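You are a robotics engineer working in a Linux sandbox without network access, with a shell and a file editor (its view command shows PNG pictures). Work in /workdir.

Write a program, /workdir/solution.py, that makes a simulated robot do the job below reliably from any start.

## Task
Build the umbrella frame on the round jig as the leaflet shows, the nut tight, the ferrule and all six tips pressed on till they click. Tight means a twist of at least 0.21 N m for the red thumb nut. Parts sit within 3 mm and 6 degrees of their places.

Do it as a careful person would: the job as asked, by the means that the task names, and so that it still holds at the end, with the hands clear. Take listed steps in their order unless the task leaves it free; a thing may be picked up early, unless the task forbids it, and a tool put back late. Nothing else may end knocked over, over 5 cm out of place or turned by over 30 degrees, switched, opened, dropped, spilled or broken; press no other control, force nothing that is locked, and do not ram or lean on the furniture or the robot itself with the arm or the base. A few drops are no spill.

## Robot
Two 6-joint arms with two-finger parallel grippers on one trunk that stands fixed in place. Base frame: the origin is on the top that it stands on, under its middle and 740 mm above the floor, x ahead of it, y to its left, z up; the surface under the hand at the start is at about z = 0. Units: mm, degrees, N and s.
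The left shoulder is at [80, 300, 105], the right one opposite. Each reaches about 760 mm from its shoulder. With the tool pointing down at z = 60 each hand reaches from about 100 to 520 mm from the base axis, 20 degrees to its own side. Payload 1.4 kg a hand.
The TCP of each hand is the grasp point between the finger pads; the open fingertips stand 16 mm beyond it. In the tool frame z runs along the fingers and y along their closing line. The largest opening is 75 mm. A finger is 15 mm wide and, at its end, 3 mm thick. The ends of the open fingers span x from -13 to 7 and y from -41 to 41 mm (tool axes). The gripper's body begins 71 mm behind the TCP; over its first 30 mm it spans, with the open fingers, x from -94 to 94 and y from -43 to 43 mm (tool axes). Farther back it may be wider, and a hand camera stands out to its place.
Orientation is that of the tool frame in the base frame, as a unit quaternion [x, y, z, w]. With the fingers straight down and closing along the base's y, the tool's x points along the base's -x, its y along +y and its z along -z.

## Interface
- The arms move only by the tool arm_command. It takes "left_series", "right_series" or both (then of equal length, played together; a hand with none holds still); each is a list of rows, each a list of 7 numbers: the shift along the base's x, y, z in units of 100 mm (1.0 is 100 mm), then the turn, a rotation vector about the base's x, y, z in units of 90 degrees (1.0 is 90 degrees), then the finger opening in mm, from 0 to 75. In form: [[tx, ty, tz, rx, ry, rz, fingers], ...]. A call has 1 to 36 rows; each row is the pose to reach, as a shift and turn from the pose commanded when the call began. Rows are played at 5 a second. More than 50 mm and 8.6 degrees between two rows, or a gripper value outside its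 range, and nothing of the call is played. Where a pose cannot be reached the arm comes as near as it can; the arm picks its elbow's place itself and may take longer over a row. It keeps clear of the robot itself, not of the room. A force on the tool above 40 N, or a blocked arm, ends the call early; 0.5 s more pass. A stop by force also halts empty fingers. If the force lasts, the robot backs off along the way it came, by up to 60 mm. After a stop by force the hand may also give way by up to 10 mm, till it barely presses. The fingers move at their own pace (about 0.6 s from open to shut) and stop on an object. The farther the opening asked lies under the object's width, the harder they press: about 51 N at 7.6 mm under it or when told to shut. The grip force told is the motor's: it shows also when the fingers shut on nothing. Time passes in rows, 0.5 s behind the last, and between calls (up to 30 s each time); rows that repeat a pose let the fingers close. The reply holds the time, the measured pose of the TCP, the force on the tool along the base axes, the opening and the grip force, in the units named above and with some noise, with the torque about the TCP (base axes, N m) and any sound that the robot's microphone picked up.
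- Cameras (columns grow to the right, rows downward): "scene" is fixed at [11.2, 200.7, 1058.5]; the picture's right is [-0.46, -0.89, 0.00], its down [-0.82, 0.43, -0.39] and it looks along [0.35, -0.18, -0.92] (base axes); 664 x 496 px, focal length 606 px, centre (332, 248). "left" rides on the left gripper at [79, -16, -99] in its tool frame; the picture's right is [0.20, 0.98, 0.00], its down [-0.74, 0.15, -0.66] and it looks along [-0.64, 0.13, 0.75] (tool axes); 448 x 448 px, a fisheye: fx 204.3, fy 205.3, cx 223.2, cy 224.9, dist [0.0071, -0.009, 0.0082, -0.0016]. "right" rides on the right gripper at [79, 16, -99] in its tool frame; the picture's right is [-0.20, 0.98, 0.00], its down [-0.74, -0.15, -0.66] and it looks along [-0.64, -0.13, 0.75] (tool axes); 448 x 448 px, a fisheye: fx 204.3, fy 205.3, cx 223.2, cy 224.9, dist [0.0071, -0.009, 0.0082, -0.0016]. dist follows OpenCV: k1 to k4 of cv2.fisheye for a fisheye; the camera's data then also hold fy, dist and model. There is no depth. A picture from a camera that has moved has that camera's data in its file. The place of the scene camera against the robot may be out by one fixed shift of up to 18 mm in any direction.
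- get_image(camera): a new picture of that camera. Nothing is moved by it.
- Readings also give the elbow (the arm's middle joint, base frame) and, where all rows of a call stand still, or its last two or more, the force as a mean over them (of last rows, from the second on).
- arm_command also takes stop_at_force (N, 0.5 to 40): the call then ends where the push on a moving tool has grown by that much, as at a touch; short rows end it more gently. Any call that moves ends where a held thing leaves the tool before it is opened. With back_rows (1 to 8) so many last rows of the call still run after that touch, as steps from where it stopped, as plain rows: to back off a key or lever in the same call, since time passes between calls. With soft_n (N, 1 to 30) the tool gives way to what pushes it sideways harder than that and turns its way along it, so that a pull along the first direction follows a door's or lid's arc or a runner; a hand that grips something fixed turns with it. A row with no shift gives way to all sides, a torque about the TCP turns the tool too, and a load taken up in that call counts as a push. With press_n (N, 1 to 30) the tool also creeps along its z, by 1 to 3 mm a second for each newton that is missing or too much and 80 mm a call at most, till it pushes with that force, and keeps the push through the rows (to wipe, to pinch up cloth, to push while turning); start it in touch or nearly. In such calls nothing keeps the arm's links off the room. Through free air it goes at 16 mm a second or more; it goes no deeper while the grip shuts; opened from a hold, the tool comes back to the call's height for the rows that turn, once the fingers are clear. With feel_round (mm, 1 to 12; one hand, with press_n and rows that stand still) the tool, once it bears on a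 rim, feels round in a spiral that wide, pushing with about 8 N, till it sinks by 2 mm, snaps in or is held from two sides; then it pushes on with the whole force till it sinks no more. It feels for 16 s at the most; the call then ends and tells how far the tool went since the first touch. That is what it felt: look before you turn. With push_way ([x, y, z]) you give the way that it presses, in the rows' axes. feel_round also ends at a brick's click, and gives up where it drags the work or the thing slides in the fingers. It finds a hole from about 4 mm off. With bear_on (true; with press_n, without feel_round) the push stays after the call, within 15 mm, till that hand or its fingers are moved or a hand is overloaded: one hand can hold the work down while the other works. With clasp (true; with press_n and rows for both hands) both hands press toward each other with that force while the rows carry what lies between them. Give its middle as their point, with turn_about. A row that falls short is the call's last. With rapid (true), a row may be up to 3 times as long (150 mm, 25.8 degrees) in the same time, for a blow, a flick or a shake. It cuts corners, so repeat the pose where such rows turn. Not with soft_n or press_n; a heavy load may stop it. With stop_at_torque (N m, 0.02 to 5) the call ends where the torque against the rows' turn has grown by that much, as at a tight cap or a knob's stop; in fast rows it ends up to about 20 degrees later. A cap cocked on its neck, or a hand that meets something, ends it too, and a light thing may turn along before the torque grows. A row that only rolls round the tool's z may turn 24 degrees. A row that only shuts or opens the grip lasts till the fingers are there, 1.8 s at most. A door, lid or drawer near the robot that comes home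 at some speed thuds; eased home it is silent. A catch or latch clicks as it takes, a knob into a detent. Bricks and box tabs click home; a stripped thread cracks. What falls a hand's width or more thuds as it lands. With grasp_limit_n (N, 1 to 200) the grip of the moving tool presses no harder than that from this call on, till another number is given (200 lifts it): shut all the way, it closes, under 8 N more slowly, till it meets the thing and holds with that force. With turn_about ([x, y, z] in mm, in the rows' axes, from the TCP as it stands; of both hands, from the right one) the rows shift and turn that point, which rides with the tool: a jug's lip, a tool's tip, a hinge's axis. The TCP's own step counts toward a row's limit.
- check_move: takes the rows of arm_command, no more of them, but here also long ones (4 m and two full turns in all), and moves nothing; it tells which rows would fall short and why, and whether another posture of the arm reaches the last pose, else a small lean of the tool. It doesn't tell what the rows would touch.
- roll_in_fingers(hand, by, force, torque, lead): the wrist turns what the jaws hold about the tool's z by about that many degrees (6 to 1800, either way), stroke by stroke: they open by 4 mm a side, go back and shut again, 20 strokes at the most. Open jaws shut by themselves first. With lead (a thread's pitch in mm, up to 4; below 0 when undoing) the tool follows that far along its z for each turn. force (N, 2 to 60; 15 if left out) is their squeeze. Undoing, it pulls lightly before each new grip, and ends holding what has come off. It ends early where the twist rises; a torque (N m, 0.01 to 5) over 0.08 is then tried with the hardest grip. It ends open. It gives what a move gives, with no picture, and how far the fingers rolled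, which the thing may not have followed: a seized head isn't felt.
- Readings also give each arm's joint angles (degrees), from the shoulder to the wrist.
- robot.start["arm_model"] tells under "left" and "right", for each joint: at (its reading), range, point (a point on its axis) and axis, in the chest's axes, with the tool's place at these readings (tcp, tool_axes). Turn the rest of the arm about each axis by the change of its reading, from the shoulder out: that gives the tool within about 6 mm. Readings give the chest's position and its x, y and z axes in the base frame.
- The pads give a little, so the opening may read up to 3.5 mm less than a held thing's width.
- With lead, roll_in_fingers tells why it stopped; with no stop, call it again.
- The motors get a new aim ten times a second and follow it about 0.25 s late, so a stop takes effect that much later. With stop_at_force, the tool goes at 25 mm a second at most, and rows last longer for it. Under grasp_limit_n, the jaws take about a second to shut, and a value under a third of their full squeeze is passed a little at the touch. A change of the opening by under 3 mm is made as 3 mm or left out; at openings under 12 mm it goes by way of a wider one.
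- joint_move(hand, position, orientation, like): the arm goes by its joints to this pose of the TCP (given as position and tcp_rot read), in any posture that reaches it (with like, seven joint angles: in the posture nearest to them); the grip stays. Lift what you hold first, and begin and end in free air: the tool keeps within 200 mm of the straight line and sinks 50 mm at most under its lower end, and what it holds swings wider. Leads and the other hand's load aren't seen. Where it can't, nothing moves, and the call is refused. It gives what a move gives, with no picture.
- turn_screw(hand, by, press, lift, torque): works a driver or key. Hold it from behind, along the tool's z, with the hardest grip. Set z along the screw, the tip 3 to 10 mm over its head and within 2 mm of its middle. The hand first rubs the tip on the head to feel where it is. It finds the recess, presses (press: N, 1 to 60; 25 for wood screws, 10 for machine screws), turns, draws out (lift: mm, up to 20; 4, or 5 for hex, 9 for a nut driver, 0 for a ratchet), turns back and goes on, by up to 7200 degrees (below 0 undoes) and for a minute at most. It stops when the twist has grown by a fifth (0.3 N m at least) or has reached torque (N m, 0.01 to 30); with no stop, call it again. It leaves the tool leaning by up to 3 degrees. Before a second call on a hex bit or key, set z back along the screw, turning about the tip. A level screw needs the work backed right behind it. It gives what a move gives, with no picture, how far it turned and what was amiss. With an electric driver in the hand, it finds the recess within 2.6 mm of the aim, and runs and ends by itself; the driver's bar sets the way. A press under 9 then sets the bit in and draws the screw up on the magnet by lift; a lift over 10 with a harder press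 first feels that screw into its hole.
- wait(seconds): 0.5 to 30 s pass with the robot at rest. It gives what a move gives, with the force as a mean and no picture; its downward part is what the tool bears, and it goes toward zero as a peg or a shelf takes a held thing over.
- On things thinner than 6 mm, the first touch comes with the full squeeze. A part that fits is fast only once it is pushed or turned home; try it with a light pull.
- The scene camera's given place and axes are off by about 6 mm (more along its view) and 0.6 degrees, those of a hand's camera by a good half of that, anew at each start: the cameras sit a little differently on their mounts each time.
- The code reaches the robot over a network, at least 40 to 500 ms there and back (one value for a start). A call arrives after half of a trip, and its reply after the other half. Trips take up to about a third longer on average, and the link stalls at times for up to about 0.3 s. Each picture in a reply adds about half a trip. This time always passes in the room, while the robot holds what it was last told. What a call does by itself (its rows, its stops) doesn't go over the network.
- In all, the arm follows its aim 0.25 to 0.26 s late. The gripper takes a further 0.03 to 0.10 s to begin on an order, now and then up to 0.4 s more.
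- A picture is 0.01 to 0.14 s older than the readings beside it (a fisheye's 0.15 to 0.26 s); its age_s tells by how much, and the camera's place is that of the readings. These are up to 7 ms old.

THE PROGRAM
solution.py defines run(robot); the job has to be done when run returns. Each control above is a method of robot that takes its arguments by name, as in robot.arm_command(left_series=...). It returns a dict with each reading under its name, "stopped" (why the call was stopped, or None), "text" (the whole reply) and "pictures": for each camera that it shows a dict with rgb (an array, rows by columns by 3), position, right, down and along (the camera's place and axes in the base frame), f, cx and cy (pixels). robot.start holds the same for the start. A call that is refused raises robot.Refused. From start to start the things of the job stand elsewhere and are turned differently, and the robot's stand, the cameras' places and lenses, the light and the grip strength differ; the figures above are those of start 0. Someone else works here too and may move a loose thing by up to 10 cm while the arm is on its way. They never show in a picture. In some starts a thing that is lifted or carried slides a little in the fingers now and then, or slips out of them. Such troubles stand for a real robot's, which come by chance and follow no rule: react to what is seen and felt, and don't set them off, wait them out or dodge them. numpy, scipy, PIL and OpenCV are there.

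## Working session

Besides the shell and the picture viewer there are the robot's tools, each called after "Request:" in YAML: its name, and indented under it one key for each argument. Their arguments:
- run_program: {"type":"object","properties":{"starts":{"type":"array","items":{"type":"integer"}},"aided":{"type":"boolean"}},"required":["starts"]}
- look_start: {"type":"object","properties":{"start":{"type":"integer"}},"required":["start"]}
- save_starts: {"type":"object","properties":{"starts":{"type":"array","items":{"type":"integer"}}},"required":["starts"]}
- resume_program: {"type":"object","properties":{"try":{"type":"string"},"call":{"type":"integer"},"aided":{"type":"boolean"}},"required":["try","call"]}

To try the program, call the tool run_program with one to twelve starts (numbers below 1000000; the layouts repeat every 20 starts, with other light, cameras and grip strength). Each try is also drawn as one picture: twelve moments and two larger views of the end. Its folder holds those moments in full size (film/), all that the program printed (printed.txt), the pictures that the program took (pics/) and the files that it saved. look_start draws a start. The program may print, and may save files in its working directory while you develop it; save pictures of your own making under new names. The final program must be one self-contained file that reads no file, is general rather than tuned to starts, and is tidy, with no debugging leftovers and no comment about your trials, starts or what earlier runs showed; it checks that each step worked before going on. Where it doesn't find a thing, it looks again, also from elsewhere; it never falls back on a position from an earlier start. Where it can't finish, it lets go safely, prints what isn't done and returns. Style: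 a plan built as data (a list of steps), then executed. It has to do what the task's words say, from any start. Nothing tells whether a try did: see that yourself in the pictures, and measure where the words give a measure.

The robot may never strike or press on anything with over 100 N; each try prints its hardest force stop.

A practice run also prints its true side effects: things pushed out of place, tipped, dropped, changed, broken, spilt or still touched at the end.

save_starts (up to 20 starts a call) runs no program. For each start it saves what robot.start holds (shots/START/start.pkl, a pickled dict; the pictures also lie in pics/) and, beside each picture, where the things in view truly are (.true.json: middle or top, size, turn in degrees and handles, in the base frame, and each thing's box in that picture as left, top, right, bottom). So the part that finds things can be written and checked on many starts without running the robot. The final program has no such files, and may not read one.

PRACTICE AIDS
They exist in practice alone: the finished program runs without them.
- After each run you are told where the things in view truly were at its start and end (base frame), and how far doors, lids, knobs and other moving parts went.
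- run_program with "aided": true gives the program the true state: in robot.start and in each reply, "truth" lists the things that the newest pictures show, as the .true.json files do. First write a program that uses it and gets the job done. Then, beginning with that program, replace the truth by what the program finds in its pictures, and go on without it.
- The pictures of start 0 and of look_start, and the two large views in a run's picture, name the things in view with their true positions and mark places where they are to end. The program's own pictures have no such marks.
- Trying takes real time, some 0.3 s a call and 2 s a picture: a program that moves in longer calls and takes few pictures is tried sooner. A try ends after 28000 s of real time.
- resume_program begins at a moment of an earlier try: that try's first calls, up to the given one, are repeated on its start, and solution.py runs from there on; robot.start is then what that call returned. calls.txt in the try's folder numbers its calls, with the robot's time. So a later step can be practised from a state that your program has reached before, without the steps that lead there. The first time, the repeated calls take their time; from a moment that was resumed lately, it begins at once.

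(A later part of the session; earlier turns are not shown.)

View /workdir/runs/054_start153/film.png

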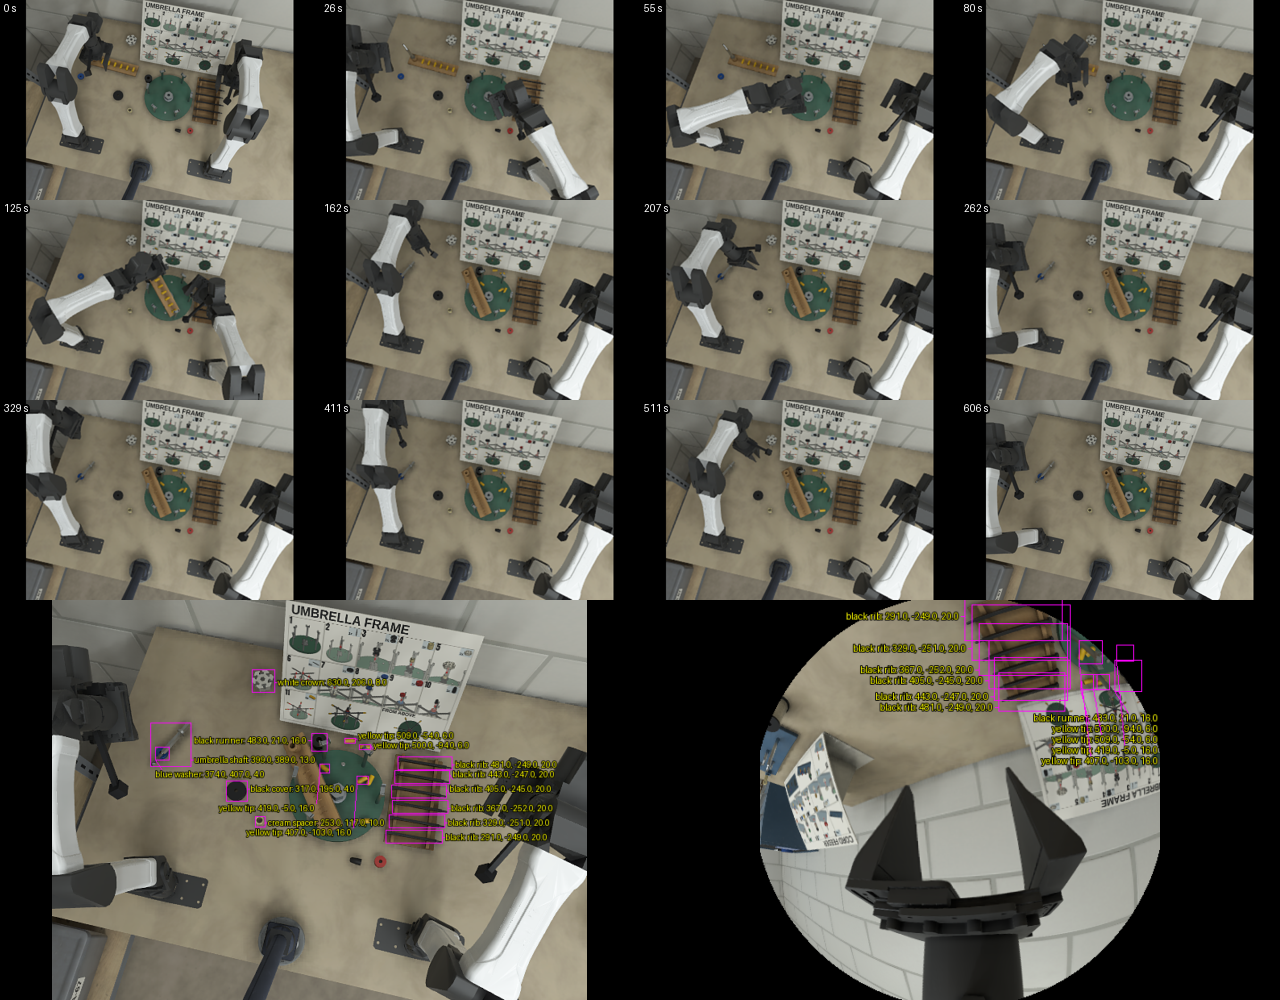

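```bash
cd /workdir && cat p7_work.py | sed -n 1,380p
```

```text
from p6_plan import *


# ---------------------------------------------------------------- taking and setting down

IN_HAND = (1.0, 0.3, 1.5, 0.5, 2.0, 0.5)
PLAY = {SHAFT: (0.2, 0.2, 0.2, 0.3, 0.3, 1.5), CROWN: (0.2, 0.2, 0.3, 0.3, 0.3, 1.5), RIB: (0.6, 0.4, 0.4, 0.8, 0.6, 1.2)}


def feel_for_top(arm, T, height):
    """Touches the top that should lie `height` below the fingers at pose T. Returns how much higher it is."""
    for depth in height + np.array([3, 5, 7]):
        arm.glide(shift(z=-depth) @ T, mm=3)
        if (arm.hand.pose - arm.aim())[2, 3] > 1.5:
            break
    return (arm.hand.pose - T)[2, 3] + height


def take(cell, carry):
    arm, part, kind, source = carry.arm, carry.part, carry.part.kind, carry.source
    park(cell.other(arm))
    way, hold = pose(source.way), carry.take_turn @ carry.hold
    arm.opening, cell.focus = source.width + SPARE_OPENING, part.middle()
    arm.travel(arm.backward(way @ part.pose @ hold))
    before = part.pose #dev
    if not find_on_top(part, arm.picture(), cell.bodies):
        raise Setback(f"the {kind.name} is not where it was seen")
    say('take',kind.name,arm.name,CALLS[0],'match 1',motion(inverse(before)@part.pose).round(1))
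    arm.retreat = [shift(z=8) @ way @ part.pose @ hold]
    arm.settle(shift(z=9) @ part.pose @ hold, Z, 1.2)
    if kind.rails:
        part.pose = shift(z=feel_for_top(arm, part.pose @ hold, kind.rails + SPARE_HEIGHT)) @ part.pose
    for lift in (0.7, 1.5, 2.3, 3.1) if kind.rails else [0]:
        if kind.rails:
            arm.settle(shift(z=4 + lift) @ part.pose @ hold, Z, 1.0)
        arm.glide(shift(z=lift) @ part.pose @ hold, mm=3)
        say('  low %.1f'%(arm.hand.pose - part.pose @ hold)[2, 3])
        if kind.rails and (arm.hand.pose - part.pose @ hold)[2, 3] < 0.2 - SPARE_HEIGHT:
            continue
        miss = place(inverse(arm.hand.pose) @ part.pose, kind.holds[0]) - place(inverse(carry.hold), kind.holds[0])
        arm.grip(0)
        say('  miss',miss.round(1),'width',arm.width,'F',arm.reading('ft_force'))
        if arm.holds(kind) and arm.width < source.width + (5 if source.rough else 2):
            break
        arm.grip(source.width + SPARE_OPENING)
    else:
        raise Setback(f"the grip on the {kind.name} failed")
    cell.bodies.remove(part)
    arm.load, part.parent = part, arm.hand
    arm.carry = carry._replace(berth=Berth(kind, part.pose, None, source.way), put_turn=carry.take_turn)
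    part.pose = part.expected = pose(miss * [1, 0, 1]) @ inverse(carry.hold)
    arm.withdraw()


def let_go(cell, arm, T, base):
    """Leaves the held part at pose T in the base's frame."""
    part = arm.load
    arm.load, part.parent, part.pose, part.expected = None, base, T, T
    arm.grip(max(part.kind.width, arm.width) + SPARE_OPENING)
    cell.bodies.append(part)


SLIDES = [shift(z=np.arange(0, 23, 2)), combine(shift([-6, -3, 3, 6]), shift(z=np.arange(-6, 16, 3))),
          combine(shift(z=[0, 4, 8]), spin(Y, [-30, -20, -12, -6, 6, 12, 20, 30])),
          combine(shift([-6, -3, 3, 6]), shift(z=[0, 4]), spin(Y, [-10, -5, 5, 10]))]
NEARBY = shift(*np.transpose(list(itertools.product((0, -7, 7), repeat=3))))
SWINGS = shift(-15.5) @ spin(Z, np.arange(-4.5, 4.6, 1.5)) @ shift(15.5)


def pivot_in_hand(arm):
    """Hangs the held part, as last known, from a frame between the pads whose z is the way that it would slide."""
    up = arm.hand.pose[2]
    pads = shift(z=10) @ spin(Y, np.degrees(np.arctan2(-up[0], -up[2])))
    arm.load.parent, arm.load.pose = Frame(pads, arm.hand), inverse(pads) @ arm.load.expected
    return arm.load.parent


def sights_of(cell, pictures, bodies, load=None):
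    others = [*cell.bodies, load] if load else cell.bodies
    return [Sight(picture, body, [*picture.robot, *others]) for body in bodies for picture in pictures]


def fits_from(starts, frame, sights, free):
    """Fits anew from each of these poses of one frame. Yields with the frames as fitted, and then puts them back."""
    before = {other: other.pose for other in free}
    for start in starts:
        frame.pose = start
        fit(sights, free, (4, 3, 2), 0.5)
        yield
        for other in free:
            other.pose = before[other]


def swing_of(rib):
    """How far the rib's end is from the middle line of its fork."""
    return place(inverse(rib.expected) @ rib.pose, 133 * X)[1]


def fit_swing(rib, sights, free):
    """A rib may lie aside in its fork: of the fits from several swings, it keeps the one that finds the most edges."""
    tries = [(sum(len(sight.points) * (sight.match - 0.4) for sight in sights) - 1.5 * abs(swing_of(rib)),
              [frame.pose for frame in free]) for _ in fits_from(rib.expected @ SWINGS, rib, sights, free)]
    for frame, T in zip(free, max(tries, key=lambda entry: entry[0])[1]):
        frame.pose = T
    fit(sights, free, (2, 1.5), 0.5)


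def find_in_hand(cell, arm, pictures, cameras):
    """Tells whether the held part has slid in the fingers, and notes where it is now."""
    part, pivot, tries = arm.load, pivot_in_hand(arm), []
    sights = sights_of(cell, pictures, [part], part)
    for slides in SLIDES:
        for _ in fits_from(pivot.expected @ slides, pivot, sights, {pivot: IN_HAND, **cameras}):
            moved = length(motion(inverse(pivot.expected) @ pivot.pose) * [2, 1, 1, 0.5, 0.5, 0.5])
            tries.append((joint_match(sights) - 0.004 * moved, moved, pivot.pose @ part.pose))
        match, moved, T = max(tries, key=lambda entry: entry[0])
        if match > 0.8:
            break
    slid = moved > 2 and match > max(tries[0][0] + 0.05, 0.5)
    if slid:
        say('  SLID',motion(shift(z=-10)@T@inverse(part.expected)@shift(z=10)).round(1),'%.2f %.2f'%(tries[0][0],match))
        part.parent, part.pose, part.expected = arm.hand, T, T
    return slid


def register(sights, frame):
    """Fits one frame; where that matches poorly, from places around its expected one, too.
    Returns False if the picture shows enough to tell that it does not match at all."""
    fit(sights, {frame: pose_spread(2.5, 0.5)}, (7, 4, 2))
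    if edge_count(sights) < 30:
        return True
    tries = [(joint_match(sights) + 0.08, frame.pose)]
    for start in frame.expected @ NEARBY:
        if tries[-1][0] < 0.78:
            frame.pose = start
            fit(sights, {frame: pose_spread(5, 1)}, (10, 7, 4, 2))
            tries.append((joint_match(sights), frame.pose))
    match, frame.pose = max(tries, key=lambda entry: entry[0])
    if len(tries) > 1: say('  register',CALLS[0],len(tries),'%.2f -> %.2f'%(tries[0][0]-0.08,match),motion(inverse(frame.expected)@frame.pose).round(1)) #dev
    return match > 0.6


def split_work(base):
    """The rib, if any, among the parts from `base` down to the jig, and the steady ones that bear it."""
    work = base.chain()
    ribs = [body for body in work[:-1] if body.kind is RIB]
    return (ribs[0], work[work.index(ribs[0]) + 1:]) if ribs else (None, work)


def find_work(cell, pictures, base, load=None):
    """Measures where the jig and the parts up to `base` are in the pictures' view of the room."""
    rib, steady = split_work(base)
    for body in base.chain()[:-1]:
        body.pose = body.expected
    register(sights_of(cell, pictures, steady, load), cell.jig)
    if rib:
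        sights = sights_of(cell, pictures, [rib], load)
        fit_swing(rib, sights, {rib: PLAY[RIB]})
        if edge_count(sights) < 25 or joint_match(sights) < 0.55:
            rib.pose = rib.expected


def find_witness(cell, pictures, base, load):
    """Measures from where the second picture was taken. Returns how uncertain that still is, if it matches."""
    camera, steady = pictures[1].parent, split_work(base)[1]
    if not register(sights_of(cell, pictures[1:], [load, *steady], load), camera):
        return {}
    known = fit(sights_of(cell, pictures, steady, load), {cell.jig: pose_spread(2, 0.4), camera: pose_spread(3, 0.7)}, (4, 2))
    return {camera: known[camera] + np.diag(pose_spread(0.3, 0.05) ** 2)}


def locate(cell, arm, part, spread):
    """Measures a part on the shaft by one hand's camera. Returns how well it matches."""
    pictures = [arm.picture()]
    find_work(cell, pictures, part)
    sights = sights_of(cell, pictures, part.chain())
    fit(sights, {part: spread, part.parent: PLAY[SHAFT], cell.jig: pose_spread(2, 0.4)}, (6, 4, 2, 1.5), 0.5)
    return sights[0].match


def watch(cell, arm, base=None, witness=None):
    """Measures the held part and the work that it goes on, by the hand's own camera and by the witness's."""
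    part, work = arm.load, base.chain() if base else []
    pictures = [eye.picture() for eye in (arm, witness) if eye]
    if base:
        find_work(cell, pictures[:1], base, part)
    cameras = find_witness(cell, pictures, base, part) if witness else {}
    if find_in_hand(cell, arm, pictures[:1 + len(cameras)], cameras) and witness:
        cameras = find_witness(cell, pictures, base, part)
    del pictures[1 + len(cameras):]
    free = {pivot_in_hand(arm): IN_HAND, **{camera: pose_spread(3, 0.7) for camera in cameras},
            **{body: PLAY[body.kind] if body.parent else pose_spread(2, 0.4) for body in work}}
    of_part, of_base, of_rest = (sights_of(cell, pictures, bodies, part) for bodies in ([part], work[:1], work[1:]))
    if cameras and base is split_work(base)[0]:
        fit_swing(base, of_part + of_base + of_rest, free)
    else:
        fit(of_part + of_base + of_rest, free, (4, 3, 2, 1.5), 0.5)
    part.hang(arm.hand)
    if cameras and joint_match([of_part[1], of_base[1]]) > 0.7:
        witness.bias = inverse(witness.forward(witness.joints())) @ witness.hand.pose
    for p in pictures: p.scene=[(b.shape,b.world()) for b in [part,*work]+[b for b in cell.bodies if b not in work]]; p.n=1+len(work) #dev
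    if joint_match(of_part) < 0.45:
        raise Setback(f"the {part.kind.name} does not show in the hand")
    if edge_count(of_base) > 30 and max(sight.match for sight in of_base) < 0.35:
        raise Setback(f"what the {part.kind.name} goes on is out of its place")
    cell.matches = [sight.match for sight in of_part + of_base + of_rest] #dev


def set_down(cell, carry):
    """Sets the held part on the table. One that was taken in a rough grip is looked for afterwards."""
    arm, berth, part = carry.arm, carry.berth, carry.part
    goal = berth.pose @ carry.put_turn
    arm.travel(arm.backward(pose(berth.way) @ goal @ inverse(part.pose)))
    if not carry.source.rough:
        watch(cell, arm)
    arm.retreat = [pose(berth.way + 8 * Z) @ goal @ inverse(part.pose)]
    arm.settle(shift(z=9) @ goal @ inverse(part.pose), Z, 1.5)
    arm.glide(shift(z=-1) @ goal @ inverse(part.pose), mm=3)
    say('  set down',motion(inverse(goal)@part.world()).round(1),arm.reading('ft_force'))
    let_go(cell, arm, goal, None)
    arm.withdraw()
    if carry.source.rough:
        pictures = look(cell, part.middle(), 170)
        cell.bodies.remove(part)
        take_stock(cell, pictures, [part.middle()])


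# ---------------------------------------------------------------- mounting

class Fitting:
    """A held part on its way into its seat. Distances count outward from the seat, along its z."""

    def __init__(self, cell, carry, base, step):
        self.cell, self.arm, self.part, self.turn = cell, carry.arm, carry.arm.load, carry.put_turn
        self.base, self.step, self.witness = base, step, None

    def seat(self):
        return self.base.world() @ self.step.seat

    def way(self):
        return self.seat()[:3, 2]

    def tool(self, distance, aside=(0, 0)):
        return self.seat() @ shift(*aside, distance) @ self.turn @ inverse(self.part.pose)

    def offset(self):
        return motion(inverse(self.seat()) @ self.part.world() @ inverse(self.turn))

    def advance(self, mm, pace=2.0):
        aimed = (inverse(self.seat()) @ self.arm.aim() @ self.part.pose)[2, 3]
        self.arm.retreat = [pose((self.step.clear + 22 - aimed) * self.way()) @ self.arm.aim()]
        self.arm.glide(pose(-mm * self.way()) @ self.arm.aim(), mm=pace)

    def watch(self):
        watch(self.cell, self.arm, self.base, self.witness)
        say('  watch',CALLS[0],' '.join('%d'%(m*100) for m in self.cell.matches),(self.offset()-[0,0,self.step.mouth,0,0,0]).round(1),'inhand',motion(self.part.pose@inverse(self.part.expected))[[0,1,2,4]].round(1),true_note(self))

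    def post_witness(self):
        """Brings the other hand's camera to where it best adds to what the hand's own camera will show."""
        cell, arm, step = self.cell, self.arm, self.step
        other = cell.other(arm)
        far, near = (arm.backward(self.tool(distance)) for distance in (step.mouth, 0))
        pushing = near + arm.strain(near, self.seat()[:3, 3], -step.force * self.way()) * np.array([[0], [0.7], [1.4]])
        arm.claims = [far, *pushing]
        hand = Body(arm.hand.shape, self.tool(step.mouth + 4))
        part = Part(self.part.kind, hand.pose @ self.part.pose)

        def sight(eye, tool, body):
            blockers = [hand, part, Body(eye.hand.shape, tool), *cell.bodies, *(arm.limbs() if eye is other else ())]
            return Sight(eye.lens.copy(tool @ eye.mount, None), body, blockers)

        def doubt(tool):
            """What would stay unknown of both parts' places; a view counts less if it has little of the jig to go by."""
            spread = sum(np.trace(np.linalg.inv(known[body] + sight(other, tool, body).information())) for body in known)
            return spread * (1 + 2 * np.exp(-sight(other, tool, cell.jig).select({}) / 60))

        known = {body: sight(arm, hand.pose, body).information() + np.eye(3) for body in (part, self.base)}
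        postures = (q for q in clear_ones(cell, other, side_views(other, place(self.seat(), step.mouth * Z)), 12)
                    if all(length(q - bad) > 30 for bad in other.shunned))
        doubts = [(doubt(other.forward(q)), k, q) for k, q in enumerate(itertools.islice(postures, 80))]
        arm.claims = []
        if doubts:
            say('  witness',len(doubts),'%.2f -> %.2f'%(np.trace(np.linalg.inv(known[part]))**.5,min(doubts)[0]**.5),min(doubts)[1],min(doubts)[2].round(),((other.forward(min(doubts)[2])@other.mount)[:3,3]-place(self.seat(),step.mouth*Z)).round())
            other.travel(min(doubts)[2])
            self.witness = other

    def line_up(self, aside=(0, 0)):
        for _ in range(3):
            self.arm.settle(self.tool(self.step.mouth + 4, aside), self.way(), 1.5)
            self.watch()
            miss = length(self.offset()[:2] - aside)
            if miss < 2:
                break
        if miss > 0.7:
            self.arm.settle(self.tool(self.step.mouth + 4, aside), self.way(), 0.7)

    def come_near(self):
        arm, step = self.arm, self.step
        arm.travel(arm.backward(self.tool(step.clear + 22)))
        self.post_witness()
        arm.retreat = [arm.aim()]
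        arm.approach(self.tool(step.clear + 14), self.way())
        say('  first tilt %.0f'%angle_between(arm.aim()[:3,2],-Z),arm.goal.round())
        self.watch()
        if step.clear > step.mouth:
            arm.approach(self.tool(step.clear + 5), self.way())
            self.advance(step.clear - step.mouth - 8, 6)

    def entries(self, depth=4.0):
        """Leads the part into the mouth time after time, and yields whenever it has gone in that deep."""
        for aside in [(0, 0)] * 4 + [(1, 0), (-1, 0), (0, 1), (0, -1)]:
            self.line_up(aside)
            self.advance(self.offset()[2] - self.step.mouth + 8)
            say('  enter',(self.offset()-[0,0,self.step.mouth,0,0,0]).round(1),self.arm.reading('ft_force'),self.cell.sounds)
            self.watch()
            if self.offset()[2] < self.step.mouth - depth:
                yield
        raise Setback(f"the {self.part.kind.name} does not go on")


def slide_home(fitting):
    """Slides the part down to its seat; one that sticks on the way is drawn out and lined up anew."""
    for _ in fitting.entries():
        for within in 1.5, 3:
            fitting.advance(fitting.offset()[2] + 1.5, 4)
            say('  home',fitting.offset().round(1),fitting.arm.reading('ft_force'),fitting.cell.sounds)
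            if fitting.offset()[2] < within:
                return 0
            if fitting.offset()[2] > 7:
                break


def set_on_thread(fitting):
    next(fitting.entries())
    for _ in range(4):
        before = fitting.offset()[2]
        fitting.advance(4)
        say('  nut',fitting.offset().round(1),fitting.arm.reading('ft_force'),fitting.cell.sounds)
        if before - fitting.offset()[2] < 1.5:
            break
    fitting.watch()
    return fitting.offset()[2]


def set_on(fitting):
    next(fitting.entries())
    fitting.advance(fitting.offset()[2])
    return 2.5


def push(arm, point, way, usual):
    """Pushes along the way, harder and harder, till the part snaps home. Past the usual force the hand rocks,
    to free a part that jams. It gives up where the part is held back from the first, or by nothing at all."""
    start, sounds = arm.aim(), arm.cell.sounds
    across = np.linalg.svd([way])[2][1:]
    sounds.clear()

    def gone():
        return (arm.hand.pose - start)[:3, 3] @ way

    def unstrained():
        return arm.backward(pose(np.clip(gone(), 0, 16) * way) @ start)

    for force in np.arange(4, arm.strength(arm.goal, point, way) + 3, 2):
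        rocking = 3 * np.r_[across, -across] if force > usual else []
        q = unstrained()
        rows = arm.rows_through([q + arm.strain(q, point, force * way + aside) for aside in [*rocking, 0]], 15, 2)
        stop = arm.play(np.r_[rows, rows[-1:]])
        d=(arm.hand.pose-start)[:3,3]; F=np.array(arm.reading('ft_force')) #dev
        say(' ',force,CALLS[0],'%.1f %.1f %.1f'%(d@way,length(d-d@way*way),length(turn_vector(inverse(start)@arm.hand.pose))),(arm.goal-arm.joints()).round(0),'F %.1f %.1f'%(-F@way,length(F-F@way*way)),sounds,stop or '')
        if "snap" in sounds or stop or gone() > 4 + force or (force > 7 and gone() < -0.7):
            break
    arm.play(arm.rows_through([arm.backward(pose(-2 * way) @ arm.forward(unstrained()))], 20, 4))
    return "snap" in sounds


def press_on(fitting):
    for _ in fitting.entries(1.8):
        if push(fitting.arm, place(fitting.part.world(), fitting.part.kind.holds[0]), -fitting.way(), fitting.step.force + 2):
            return 0
```

```bash
cd /workdir && sed -n 380,720p p7_work.py
```

```text
            return 0


class Press(collections.namedtuple("Press", "name part force")):
    """Grips a part that has been set on, from above, and pushes it down till it clicks."""

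    def run(self, cell):
        part = cell.placed[self.part]
        berth = Berth(part.kind, part.world(), part.kind.turns, 30 * Z, self.force)
        holds = np.array([shift(z=16) @ pinch(tilt, 7) for tilt in range(-12, 43, 3)])
        arm, tool = best_tool(cell, berth, holds, [body for body in cell.bodies if body is not part])
        say('press',self.part,arm.name,arm.backward(tool).round(),arm.strength(arm.backward(tool),berth.pose[:3,3],-Z))
        park(cell.other(arm))
        arm.opening, hold = part.kind.width + SPARE_OPENING, inverse(part.world()) @ tool
        arm.travel(arm.backward(pose(berth.way) @ tool))
        match = locate(cell, arm, part, (0.3, 0.3, 1.5, 1, 1, 0.01))
        say('  seen',match,motion(inverse(tool)@part.world()@hold).round(1))
        if match < 0.45:
            raise Setback(f"the {self.part} does not show in its place")
        arm.retreat = [arm.aim()]
        arm.settle(shift(z=5) @ part.world() @ hold, Z, 0.8)
        arm.glide(part.world() @ hold, mm=2)
        arm.grip(0)
        if not (arm.holds(part.kind) and push(arm, place(part.world(), 16 * Z), -Z, self.force)):
            raise Setback(f"the {self.part} did not click")
        cell.done.add(self.name)
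        part.pose = part.expected = part.expected @ shift(z=-2.5)
        arm.grip(part.kind.width + SPARE_OPENING)
        arm.withdraw()


def mounted_ribs(cell):
    return [part for part in cell.placed.values() if part.parent and part.kind is RIB]


def swings(cell, pictures):
    """How far aside each rib lies, of those that the pictures show; one that has its tip on is judged by that."""
    found = {}
    for rib in mounted_ribs(cell):
        find_work(cell, pictures, rib)
        of_rib = sights_of(cell, pictures, [rib])
        of_tip = sights_of(cell, pictures, [body for body in cell.bodies if body.parent is rib])
        fit_swing(rib, of_rib + of_tip, {rib: PLAY[RIB]})
        if edge_count(of_tip or of_rib) > 25 and joint_match(of_rib + of_tip) > 0.6:
            found[rib] = swing_of(rib)
        rib.pose = rib.expected
    say('  swings',CALLS[0],[round(float(found[r]),1) if r in found else None for r in mounted_ribs(cell)])
    return found


class Straighten(collections.namedtuple("Straighten", "name within")):
    """Brings ribs that lie aside back to the middle of their forks, by pinching them there."""

    def run(self, cell):
        found = {}
        for turn in (None, -50, 50) * 12:
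            unknown = [rib for rib in mounted_ribs(cell) if rib not in found]
            if unknown:
                spot = place(unknown[0].world(), (80 if found else 0) * X)
                found.update(swings(cell, look(cell, spot, 220, elevation=80, turn=turn)))
                continue
            rib = max(found, key=lambda rib: abs(found[rib]))
            if abs(found.pop(rib)) < self.within:
                return
            self.pinch(cell, rib)
        raise Setback("the ribs do not stay in the middle of their forks")

    @staticmethod
    def pinch(cell, rib):
        berth = Berth(RIB, rib.world(), np.eye(4)[None], 25 * Z)
        holds = combine(shift([104, 64, 48]), spin(Z, [0, 180]), np.array([pinch(tilt, 4) for tilt in range(-42, 73, 6)]))
        arm, tool = best_tool(cell, berth, holds, [body for body in cell.bodies if body is not rib])
        park(cell.other(arm))
        arm.opening, hold = RIB.width + SPARE_OPENING + 4, inverse(rib.world()) @ tool
        arm.travel(arm.backward(pose(berth.way) @ tool))
        arm.retreat = [arm.aim()]
        arm.approach(shift(z=18) @ tool, Z)
        find_work(cell, [arm.picture()], rib.parent)
        arm.settle(rib.world() @ hold, Z, 0.7)
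        arm.grip(RIB.width - 2)
        arm.grip(RIB.width + SPARE_OPENING)
        arm.withdraw()


def longest_stroke(cell, arm, hold, poses, bodies):
    """The longest clear turn of the hand round the nut at these poses, clockwise from above: its first and last heading."""
    yaws, costs = np.arange(0, -360, -5.0), np.zeros(72)
    for T in poses:
        berth = Berth(NUT, T, None, 6 * Z)
        q, cost = berth.postures(arm, T @ spin(Z, yaws) @ hold)
        costs[np.isinf(cost) | (arm.slack(q).min(0) < 8)] = np.inf
        if np.isfinite(costs).any():
            costs[np.isfinite(costs)] += berth.crowding(cell, arm, q[:, np.isfinite(costs)], bodies)
    runs = [list(run) for clear, run in itertools.groupby(range(144), lambda i: costs[i % 72] < 1.5) if clear]
    run = max(runs, key=len, default=[0])
    return -5.0 * run[0], -5.0 * run[-1]


def nut_height(cell, arm, nut):
    """Measures how high the nut is on the shaft."""
    if locate(cell, arm, nut, (0.2, 0.2, 2, 0.3, 0.3, 0.01)) < 0.45:
        raise Setback("the nut does not show on the shaft")
    nut.pose = nut.expected = shift(z=nut.pose[2, 3])
    return nut.pose[2, 3]


def untwist(cell, arm, nut):
    """Tightening drags the frame round within its play in the jig; this turns it back gently by the nut."""
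    arm.grip(0)
    for _ in range(5):
        twist = np.degrees(np.median([*swings(cell, [arm.picture()]).values()] or 0) / 148)
        if twist > -0.3:
            break
        rows = arm.rows_along([nut.world() @ spin(Z, -twist) @ inverse(nut.world()) @ arm.aim()], degrees=1)
        stop = arm.play(np.r_[rows, rows[-1:]], stop_at_torque=0.15)
        say('  untwist %.1f'%twist,arm.reading('moment'),stop)
        if stop or abs(arm.reading("moment")[2]) > 0.2:
            break
    arm.grip(NUT.width + SPARE_OPENING)


class Tighten(collections.namedtuple("Tighten", "name nut height torque")):
    """Turns the nut down, stroke by stroke, till it is at that height on the shaft and twice resists with that torque."""

    def run(self, cell):
        nut, options = cell.placed[self.nut], []
        bodies, low = [body for body in cell.bodies if body is not nut], nut.parent.world() @ shift(z=self.height)
        for arm, tilt in itertools.product(cell.arms, range(0, 49, 6)):
            hold = pose(NUT.holds[0]) @ pinch(tilt, 5.5)
            first, last = longest_stroke(cell, arm, hold, [nut.world(), low], bodies)
            options.append((first - last - tilt / 2, arm, hold, first, last))
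        _, arm, hold, first, last = max(options, key=lambda option: option[0])
        say('  strokes',arm.name,first,last,angle_between(hold[:3,2],-Z))
        if first - last < 30:
            raise Setback("there is no room to turn the nut")

        def tool(yaw):
            return nut.world() @ spin(Z, yaw) @ hold

        def arc(start, end, step):
            return arm.backward(tool(np.linspace(start, end, int(abs(end - start) / step) + 2)[1:]))

        park(cell.other(arm))
        arm.opening, stops = NUT.width + SPARE_OPENING, 0
        arm.travel(arm.backward(shift(z=40) @ tool(first)))
        nut_height(cell, arm, nut)
        arm.retreat = [shift(z=40) @ tool(first)]
        arm.settle(shift(z=12) @ tool(first), Z, 1.2)
        arm.glide(tool(first), mm=3)
        for _ in range(int(5000 / (first - last))):
            gap = nut_height(cell, arm, nut) - self.height
            arm.grip(0)
            if not arm.holds(NUT):
                raise Setback("the grip on the nut failed")
            stop = arm.play(arc(first, last, 3 if gap < 1 else 7)[:36], stop_at_torque=self.torque)
            say('  stroke',CALLS[0],'gap %.2f'%gap,arm.reading('moment'),arm.reading('ft_force'),stop and stop[:18],cell.sounds)
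            stops = stops + 1 if stop and "torque" in stop and gap < 1 else 0
            arm.grip(NUT.width + SPARE_OPENING)
            arm.retreat = [shift(z=40) @ arm.aim()]
            if stops == 2:
                cell.done.add(self.name)
                untwist(cell, arm, nut)
                return arm.withdraw()
            reached = heading((inverse(nut.world()) @ arm.aim() @ inverse(hold))[:, 0])
            arm.move(arc(first + 20 - (first + 20 - reached) % 360, first, 7.5))
            arm.retreat = [shift(z=40) @ arm.aim()]
        raise Setback("the nut does not get tight")


def shows_in_place(cell, part, arms):
    """Whether a mounted part shows in its seat, to the cameras of these arms or else from some other side."""
    views = itertools.chain(([arm.picture()] for arm in arms),
                            (look(cell, part.middle(), 190, elevation=55, turn=turn) for turn in (0, -60, 60)))
    for pictures in filter(None, views):
        find_work(cell, pictures, part)
        sights = sights_of(cell, pictures, [part])
        fit(sights, {part: (0.6, 0.6, 1.5, 1, 1, 1.5)}, (4, 3, 2), 0.5)
        say('  after',CALLS[0],'%.2f'%sights[0].match,len(sights[0].points),motion(inverse(part.expected)@part.pose).round(1))
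        part.pose = part.expected
        if joint_match(sights) > 0.55:
            return True
    return False


class Mount(collections.namedtuple("Mount", "name kind base seat mouth clear finish force", defaults=[0])):
    """Mounts a part at `seat` in the frame of an earlier one. It meets its counterpart at the distance
    `mouth` from the seat, and is free of it at the distance `clear`."""

    def berth(self, base):
        seat = base.world() @ self.seat
        return Berth(self.kind, seat, self.kind.turns, (self.clear + 22) * seat[:3, 2], self.force)

    def bring(self, cell):
        base = cell.placed[self.base]
        berth = self.berth(base)
        carry = plan_carry(cell, cell.loose(self.kind), berth)
        if carry.berth is not berth:
            take(cell, carry)
            set_down(cell, carry)
            carry = plan_carry(cell, cell.loose(self.kind), berth, stages=False)
        if np.isinf(carry.cost):
            cell.focus = carry.part.middle()
            raise Setback(f"no grip serves for the {self.name}")
        take(cell, carry)
        fitting, arm = Fitting(cell, carry, base, self), carry.arm
        try:
            fitting.come_near()
            gap = self.finish(fitting)
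        except Setback:
            if arm.holds(self.kind) or self.force:
                raise
            gap = 0  # It has slipped out, and may have fallen into its seat.
        cell.placed[self.name], cell.focus = carry.part, arm.hand.pose[:3, 3] * [1, 1, 0]
        let_go(cell, arm, self.seat @ shift(z=gap), base)
        arm.withdraw()
        return arm

    def run(self, cell):
        cell.jig.pose = cell.jig.expected
        arms = [] if self.name in cell.placed else [self.bring(cell)]
        if not shows_in_place(cell, cell.placed[self.name], arms):
            cell.bodies.remove(cell.placed.pop(self.name))
            raise Setback(f"the {self.name} did not stay in its place")
        for arm in arms:
            park(cell.other(arm))


class MakeRoom(collections.namedtuple("MakeRoom", "name coming later")):
    """Moves the parts of the later steps away from where the coming ones would bar the hand from them."""

    def run(self, cell):
        bases = dict(cell.placed)
        for step in self.coming:
            bases[step.name] = Part(step.kind, step.seat, bases[step.base])
        coming = [bases[step.name] for step in self.coming]
        for step in self.later:
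            berth = step.berth(bases[step.base])
            for part in cell.loose(step.kind):
                if take_cost(cell, part, coming) >= max(take_cost(cell, part, []) + 1, 5):
                    later = [body for body in coming if body is not bases.get(step.name)]
                    carry = plan_carry(cell, [part], berth, direct=False, later=later)
                    if np.isfinite(carry.cost):
                        take(cell, carry)
                        set_down(cell, carry)


class Survey(collections.namedtuple("Survey", "name")):
    """Looks round, calibrates the arms on the jig and finds all the parts."""

    def run(self, cell):
        if not cell.jig:
            jig, samples = survey(cell)
            refine_calibration(cell, jig, samples)
            behind = jig.pose[:3, 3] + [200, 0, 80]
            overviews = [picture for picture in cell.pictures if picture.inside(picture.project(behind), 60)]
            cell.jig, cell.placed["jig"], jig.expected = jig, jig, jig.pose
            cell.bodies += [jig, find_leaflet(jig, overviews[::len(overviews) // 6 + 1])[1]]
        take_stock(cell, cell.pictures)
        cell.unseen = []


RIBS = [Mount(f"rib {k + 1}", RIB, "crown", spin(Z, 60 * k) @ shift(15.5, 0, 11), 9, 9, slide_home) for k in range(6)]
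TOP = [Mount("cover", COVER, "shaft", shift(z=99), 41, 41, slide_home),
       Mount("washer", WASHER, "shaft", shift(z=107), 33, 33, slide_home),
       Mount("nut", NUT, "shaft", shift(z=115), 25, 25, set_on_thread),
       Mount("ferrule", FERRULE, "shaft", shift(z=128), 12, 12, set_on)]
TIPS = [Mount(f"tip {k + 1}", TIP, f"rib {k + 1}", shift(120) @ spin(Y, 90), 13, 13, press_on, 10) for k in range(6)]
PLAN = [Survey("look round"),
        Mount("shaft", SHAFT, "jig", shift(z=15.2), 25, 25, slide_home),
        Mount("runner", RUNNER, "shaft", shift(z=31), 68, 109, slide_home),
        Mount("spacer", SPACER, "shaft", shift(z=63), 36, 77, slide_home),
        Mount("crown", CROWN, "shaft", shift(z=83), 16, 57, slide_home),
        MakeRoom("room for the ribs", RIBS + TIPS, TOP + TIPS[:1]),
        *RIBS,
        *TOP[:3],
        Tighten("nut tight", "nut", 115, 0.3),
        TOP[3],
        Press("ferrule home", "ferrule", 22),
        *TIPS,
        Straighten("ribs straight", 2.0)]
TRIES = 5


def free_hands(cell):
    """Brings the hands back into free air, empty; a held part is set down where it came from."""
    for arm in cell.arms:
        if arm.load and not arm.holds(arm.load.kind):
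            arm.load, cell.focus = None, arm.hand.pose[:3, 3] * [1, 1, 0]
        if not arm.load and not arm.opening:
            arm.grip(arm.width + SPARE_OPENING)
        arm.withdraw()
    for arm in cell.arms:
        if arm.load:
            park(cell.other(arm))
            set_down(cell, arm.carry)


def recover(cell):
    """After a setback: frees the hands, finds what has gone astray, and has the next try go another way."""
    for arm in cell.arms:
        arm.shunned.append(arm.goal)
    free_hands(cell)
    if cell.focus is not None:
        look_again(cell, cell.focus)


def attempt(cell, step):
    """Carries out a step, in several tries if need be. Returns whether it is done."""
    for again in [False] + [True] * (TRIES - 1):
        try:
            if again:
                recover(cell)
            if step.name not in cell.done:
                step.run(cell)
        except (Setback, ArithmeticError, LookupError, ValueError) as setback:
            print(f"{step.name}: {setback}")
            trouble(cell,step,setback)
        else:
            for arm in cell.arms:
                arm.shunned = []
            finished(cell,step)
            return True
    return step.name in cell.done


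def stand_clear(cell):
    for _ in range(TRIES):
        try:
            free_hands(cell)
            for arm in cell.arms:
                park(arm)
            return
        except Setback as setback:
            print(f"standing clear: {setback}")


def run(robot):
    cell = Cell(robot)
    left = list(itertools.dropwhile(lambda step: attempt(cell, step), PLAN))
    stand_clear(cell)
    print("Not done: " + ", ".join(step.name for step in left) if left else "The umbrella frame is built.")
```

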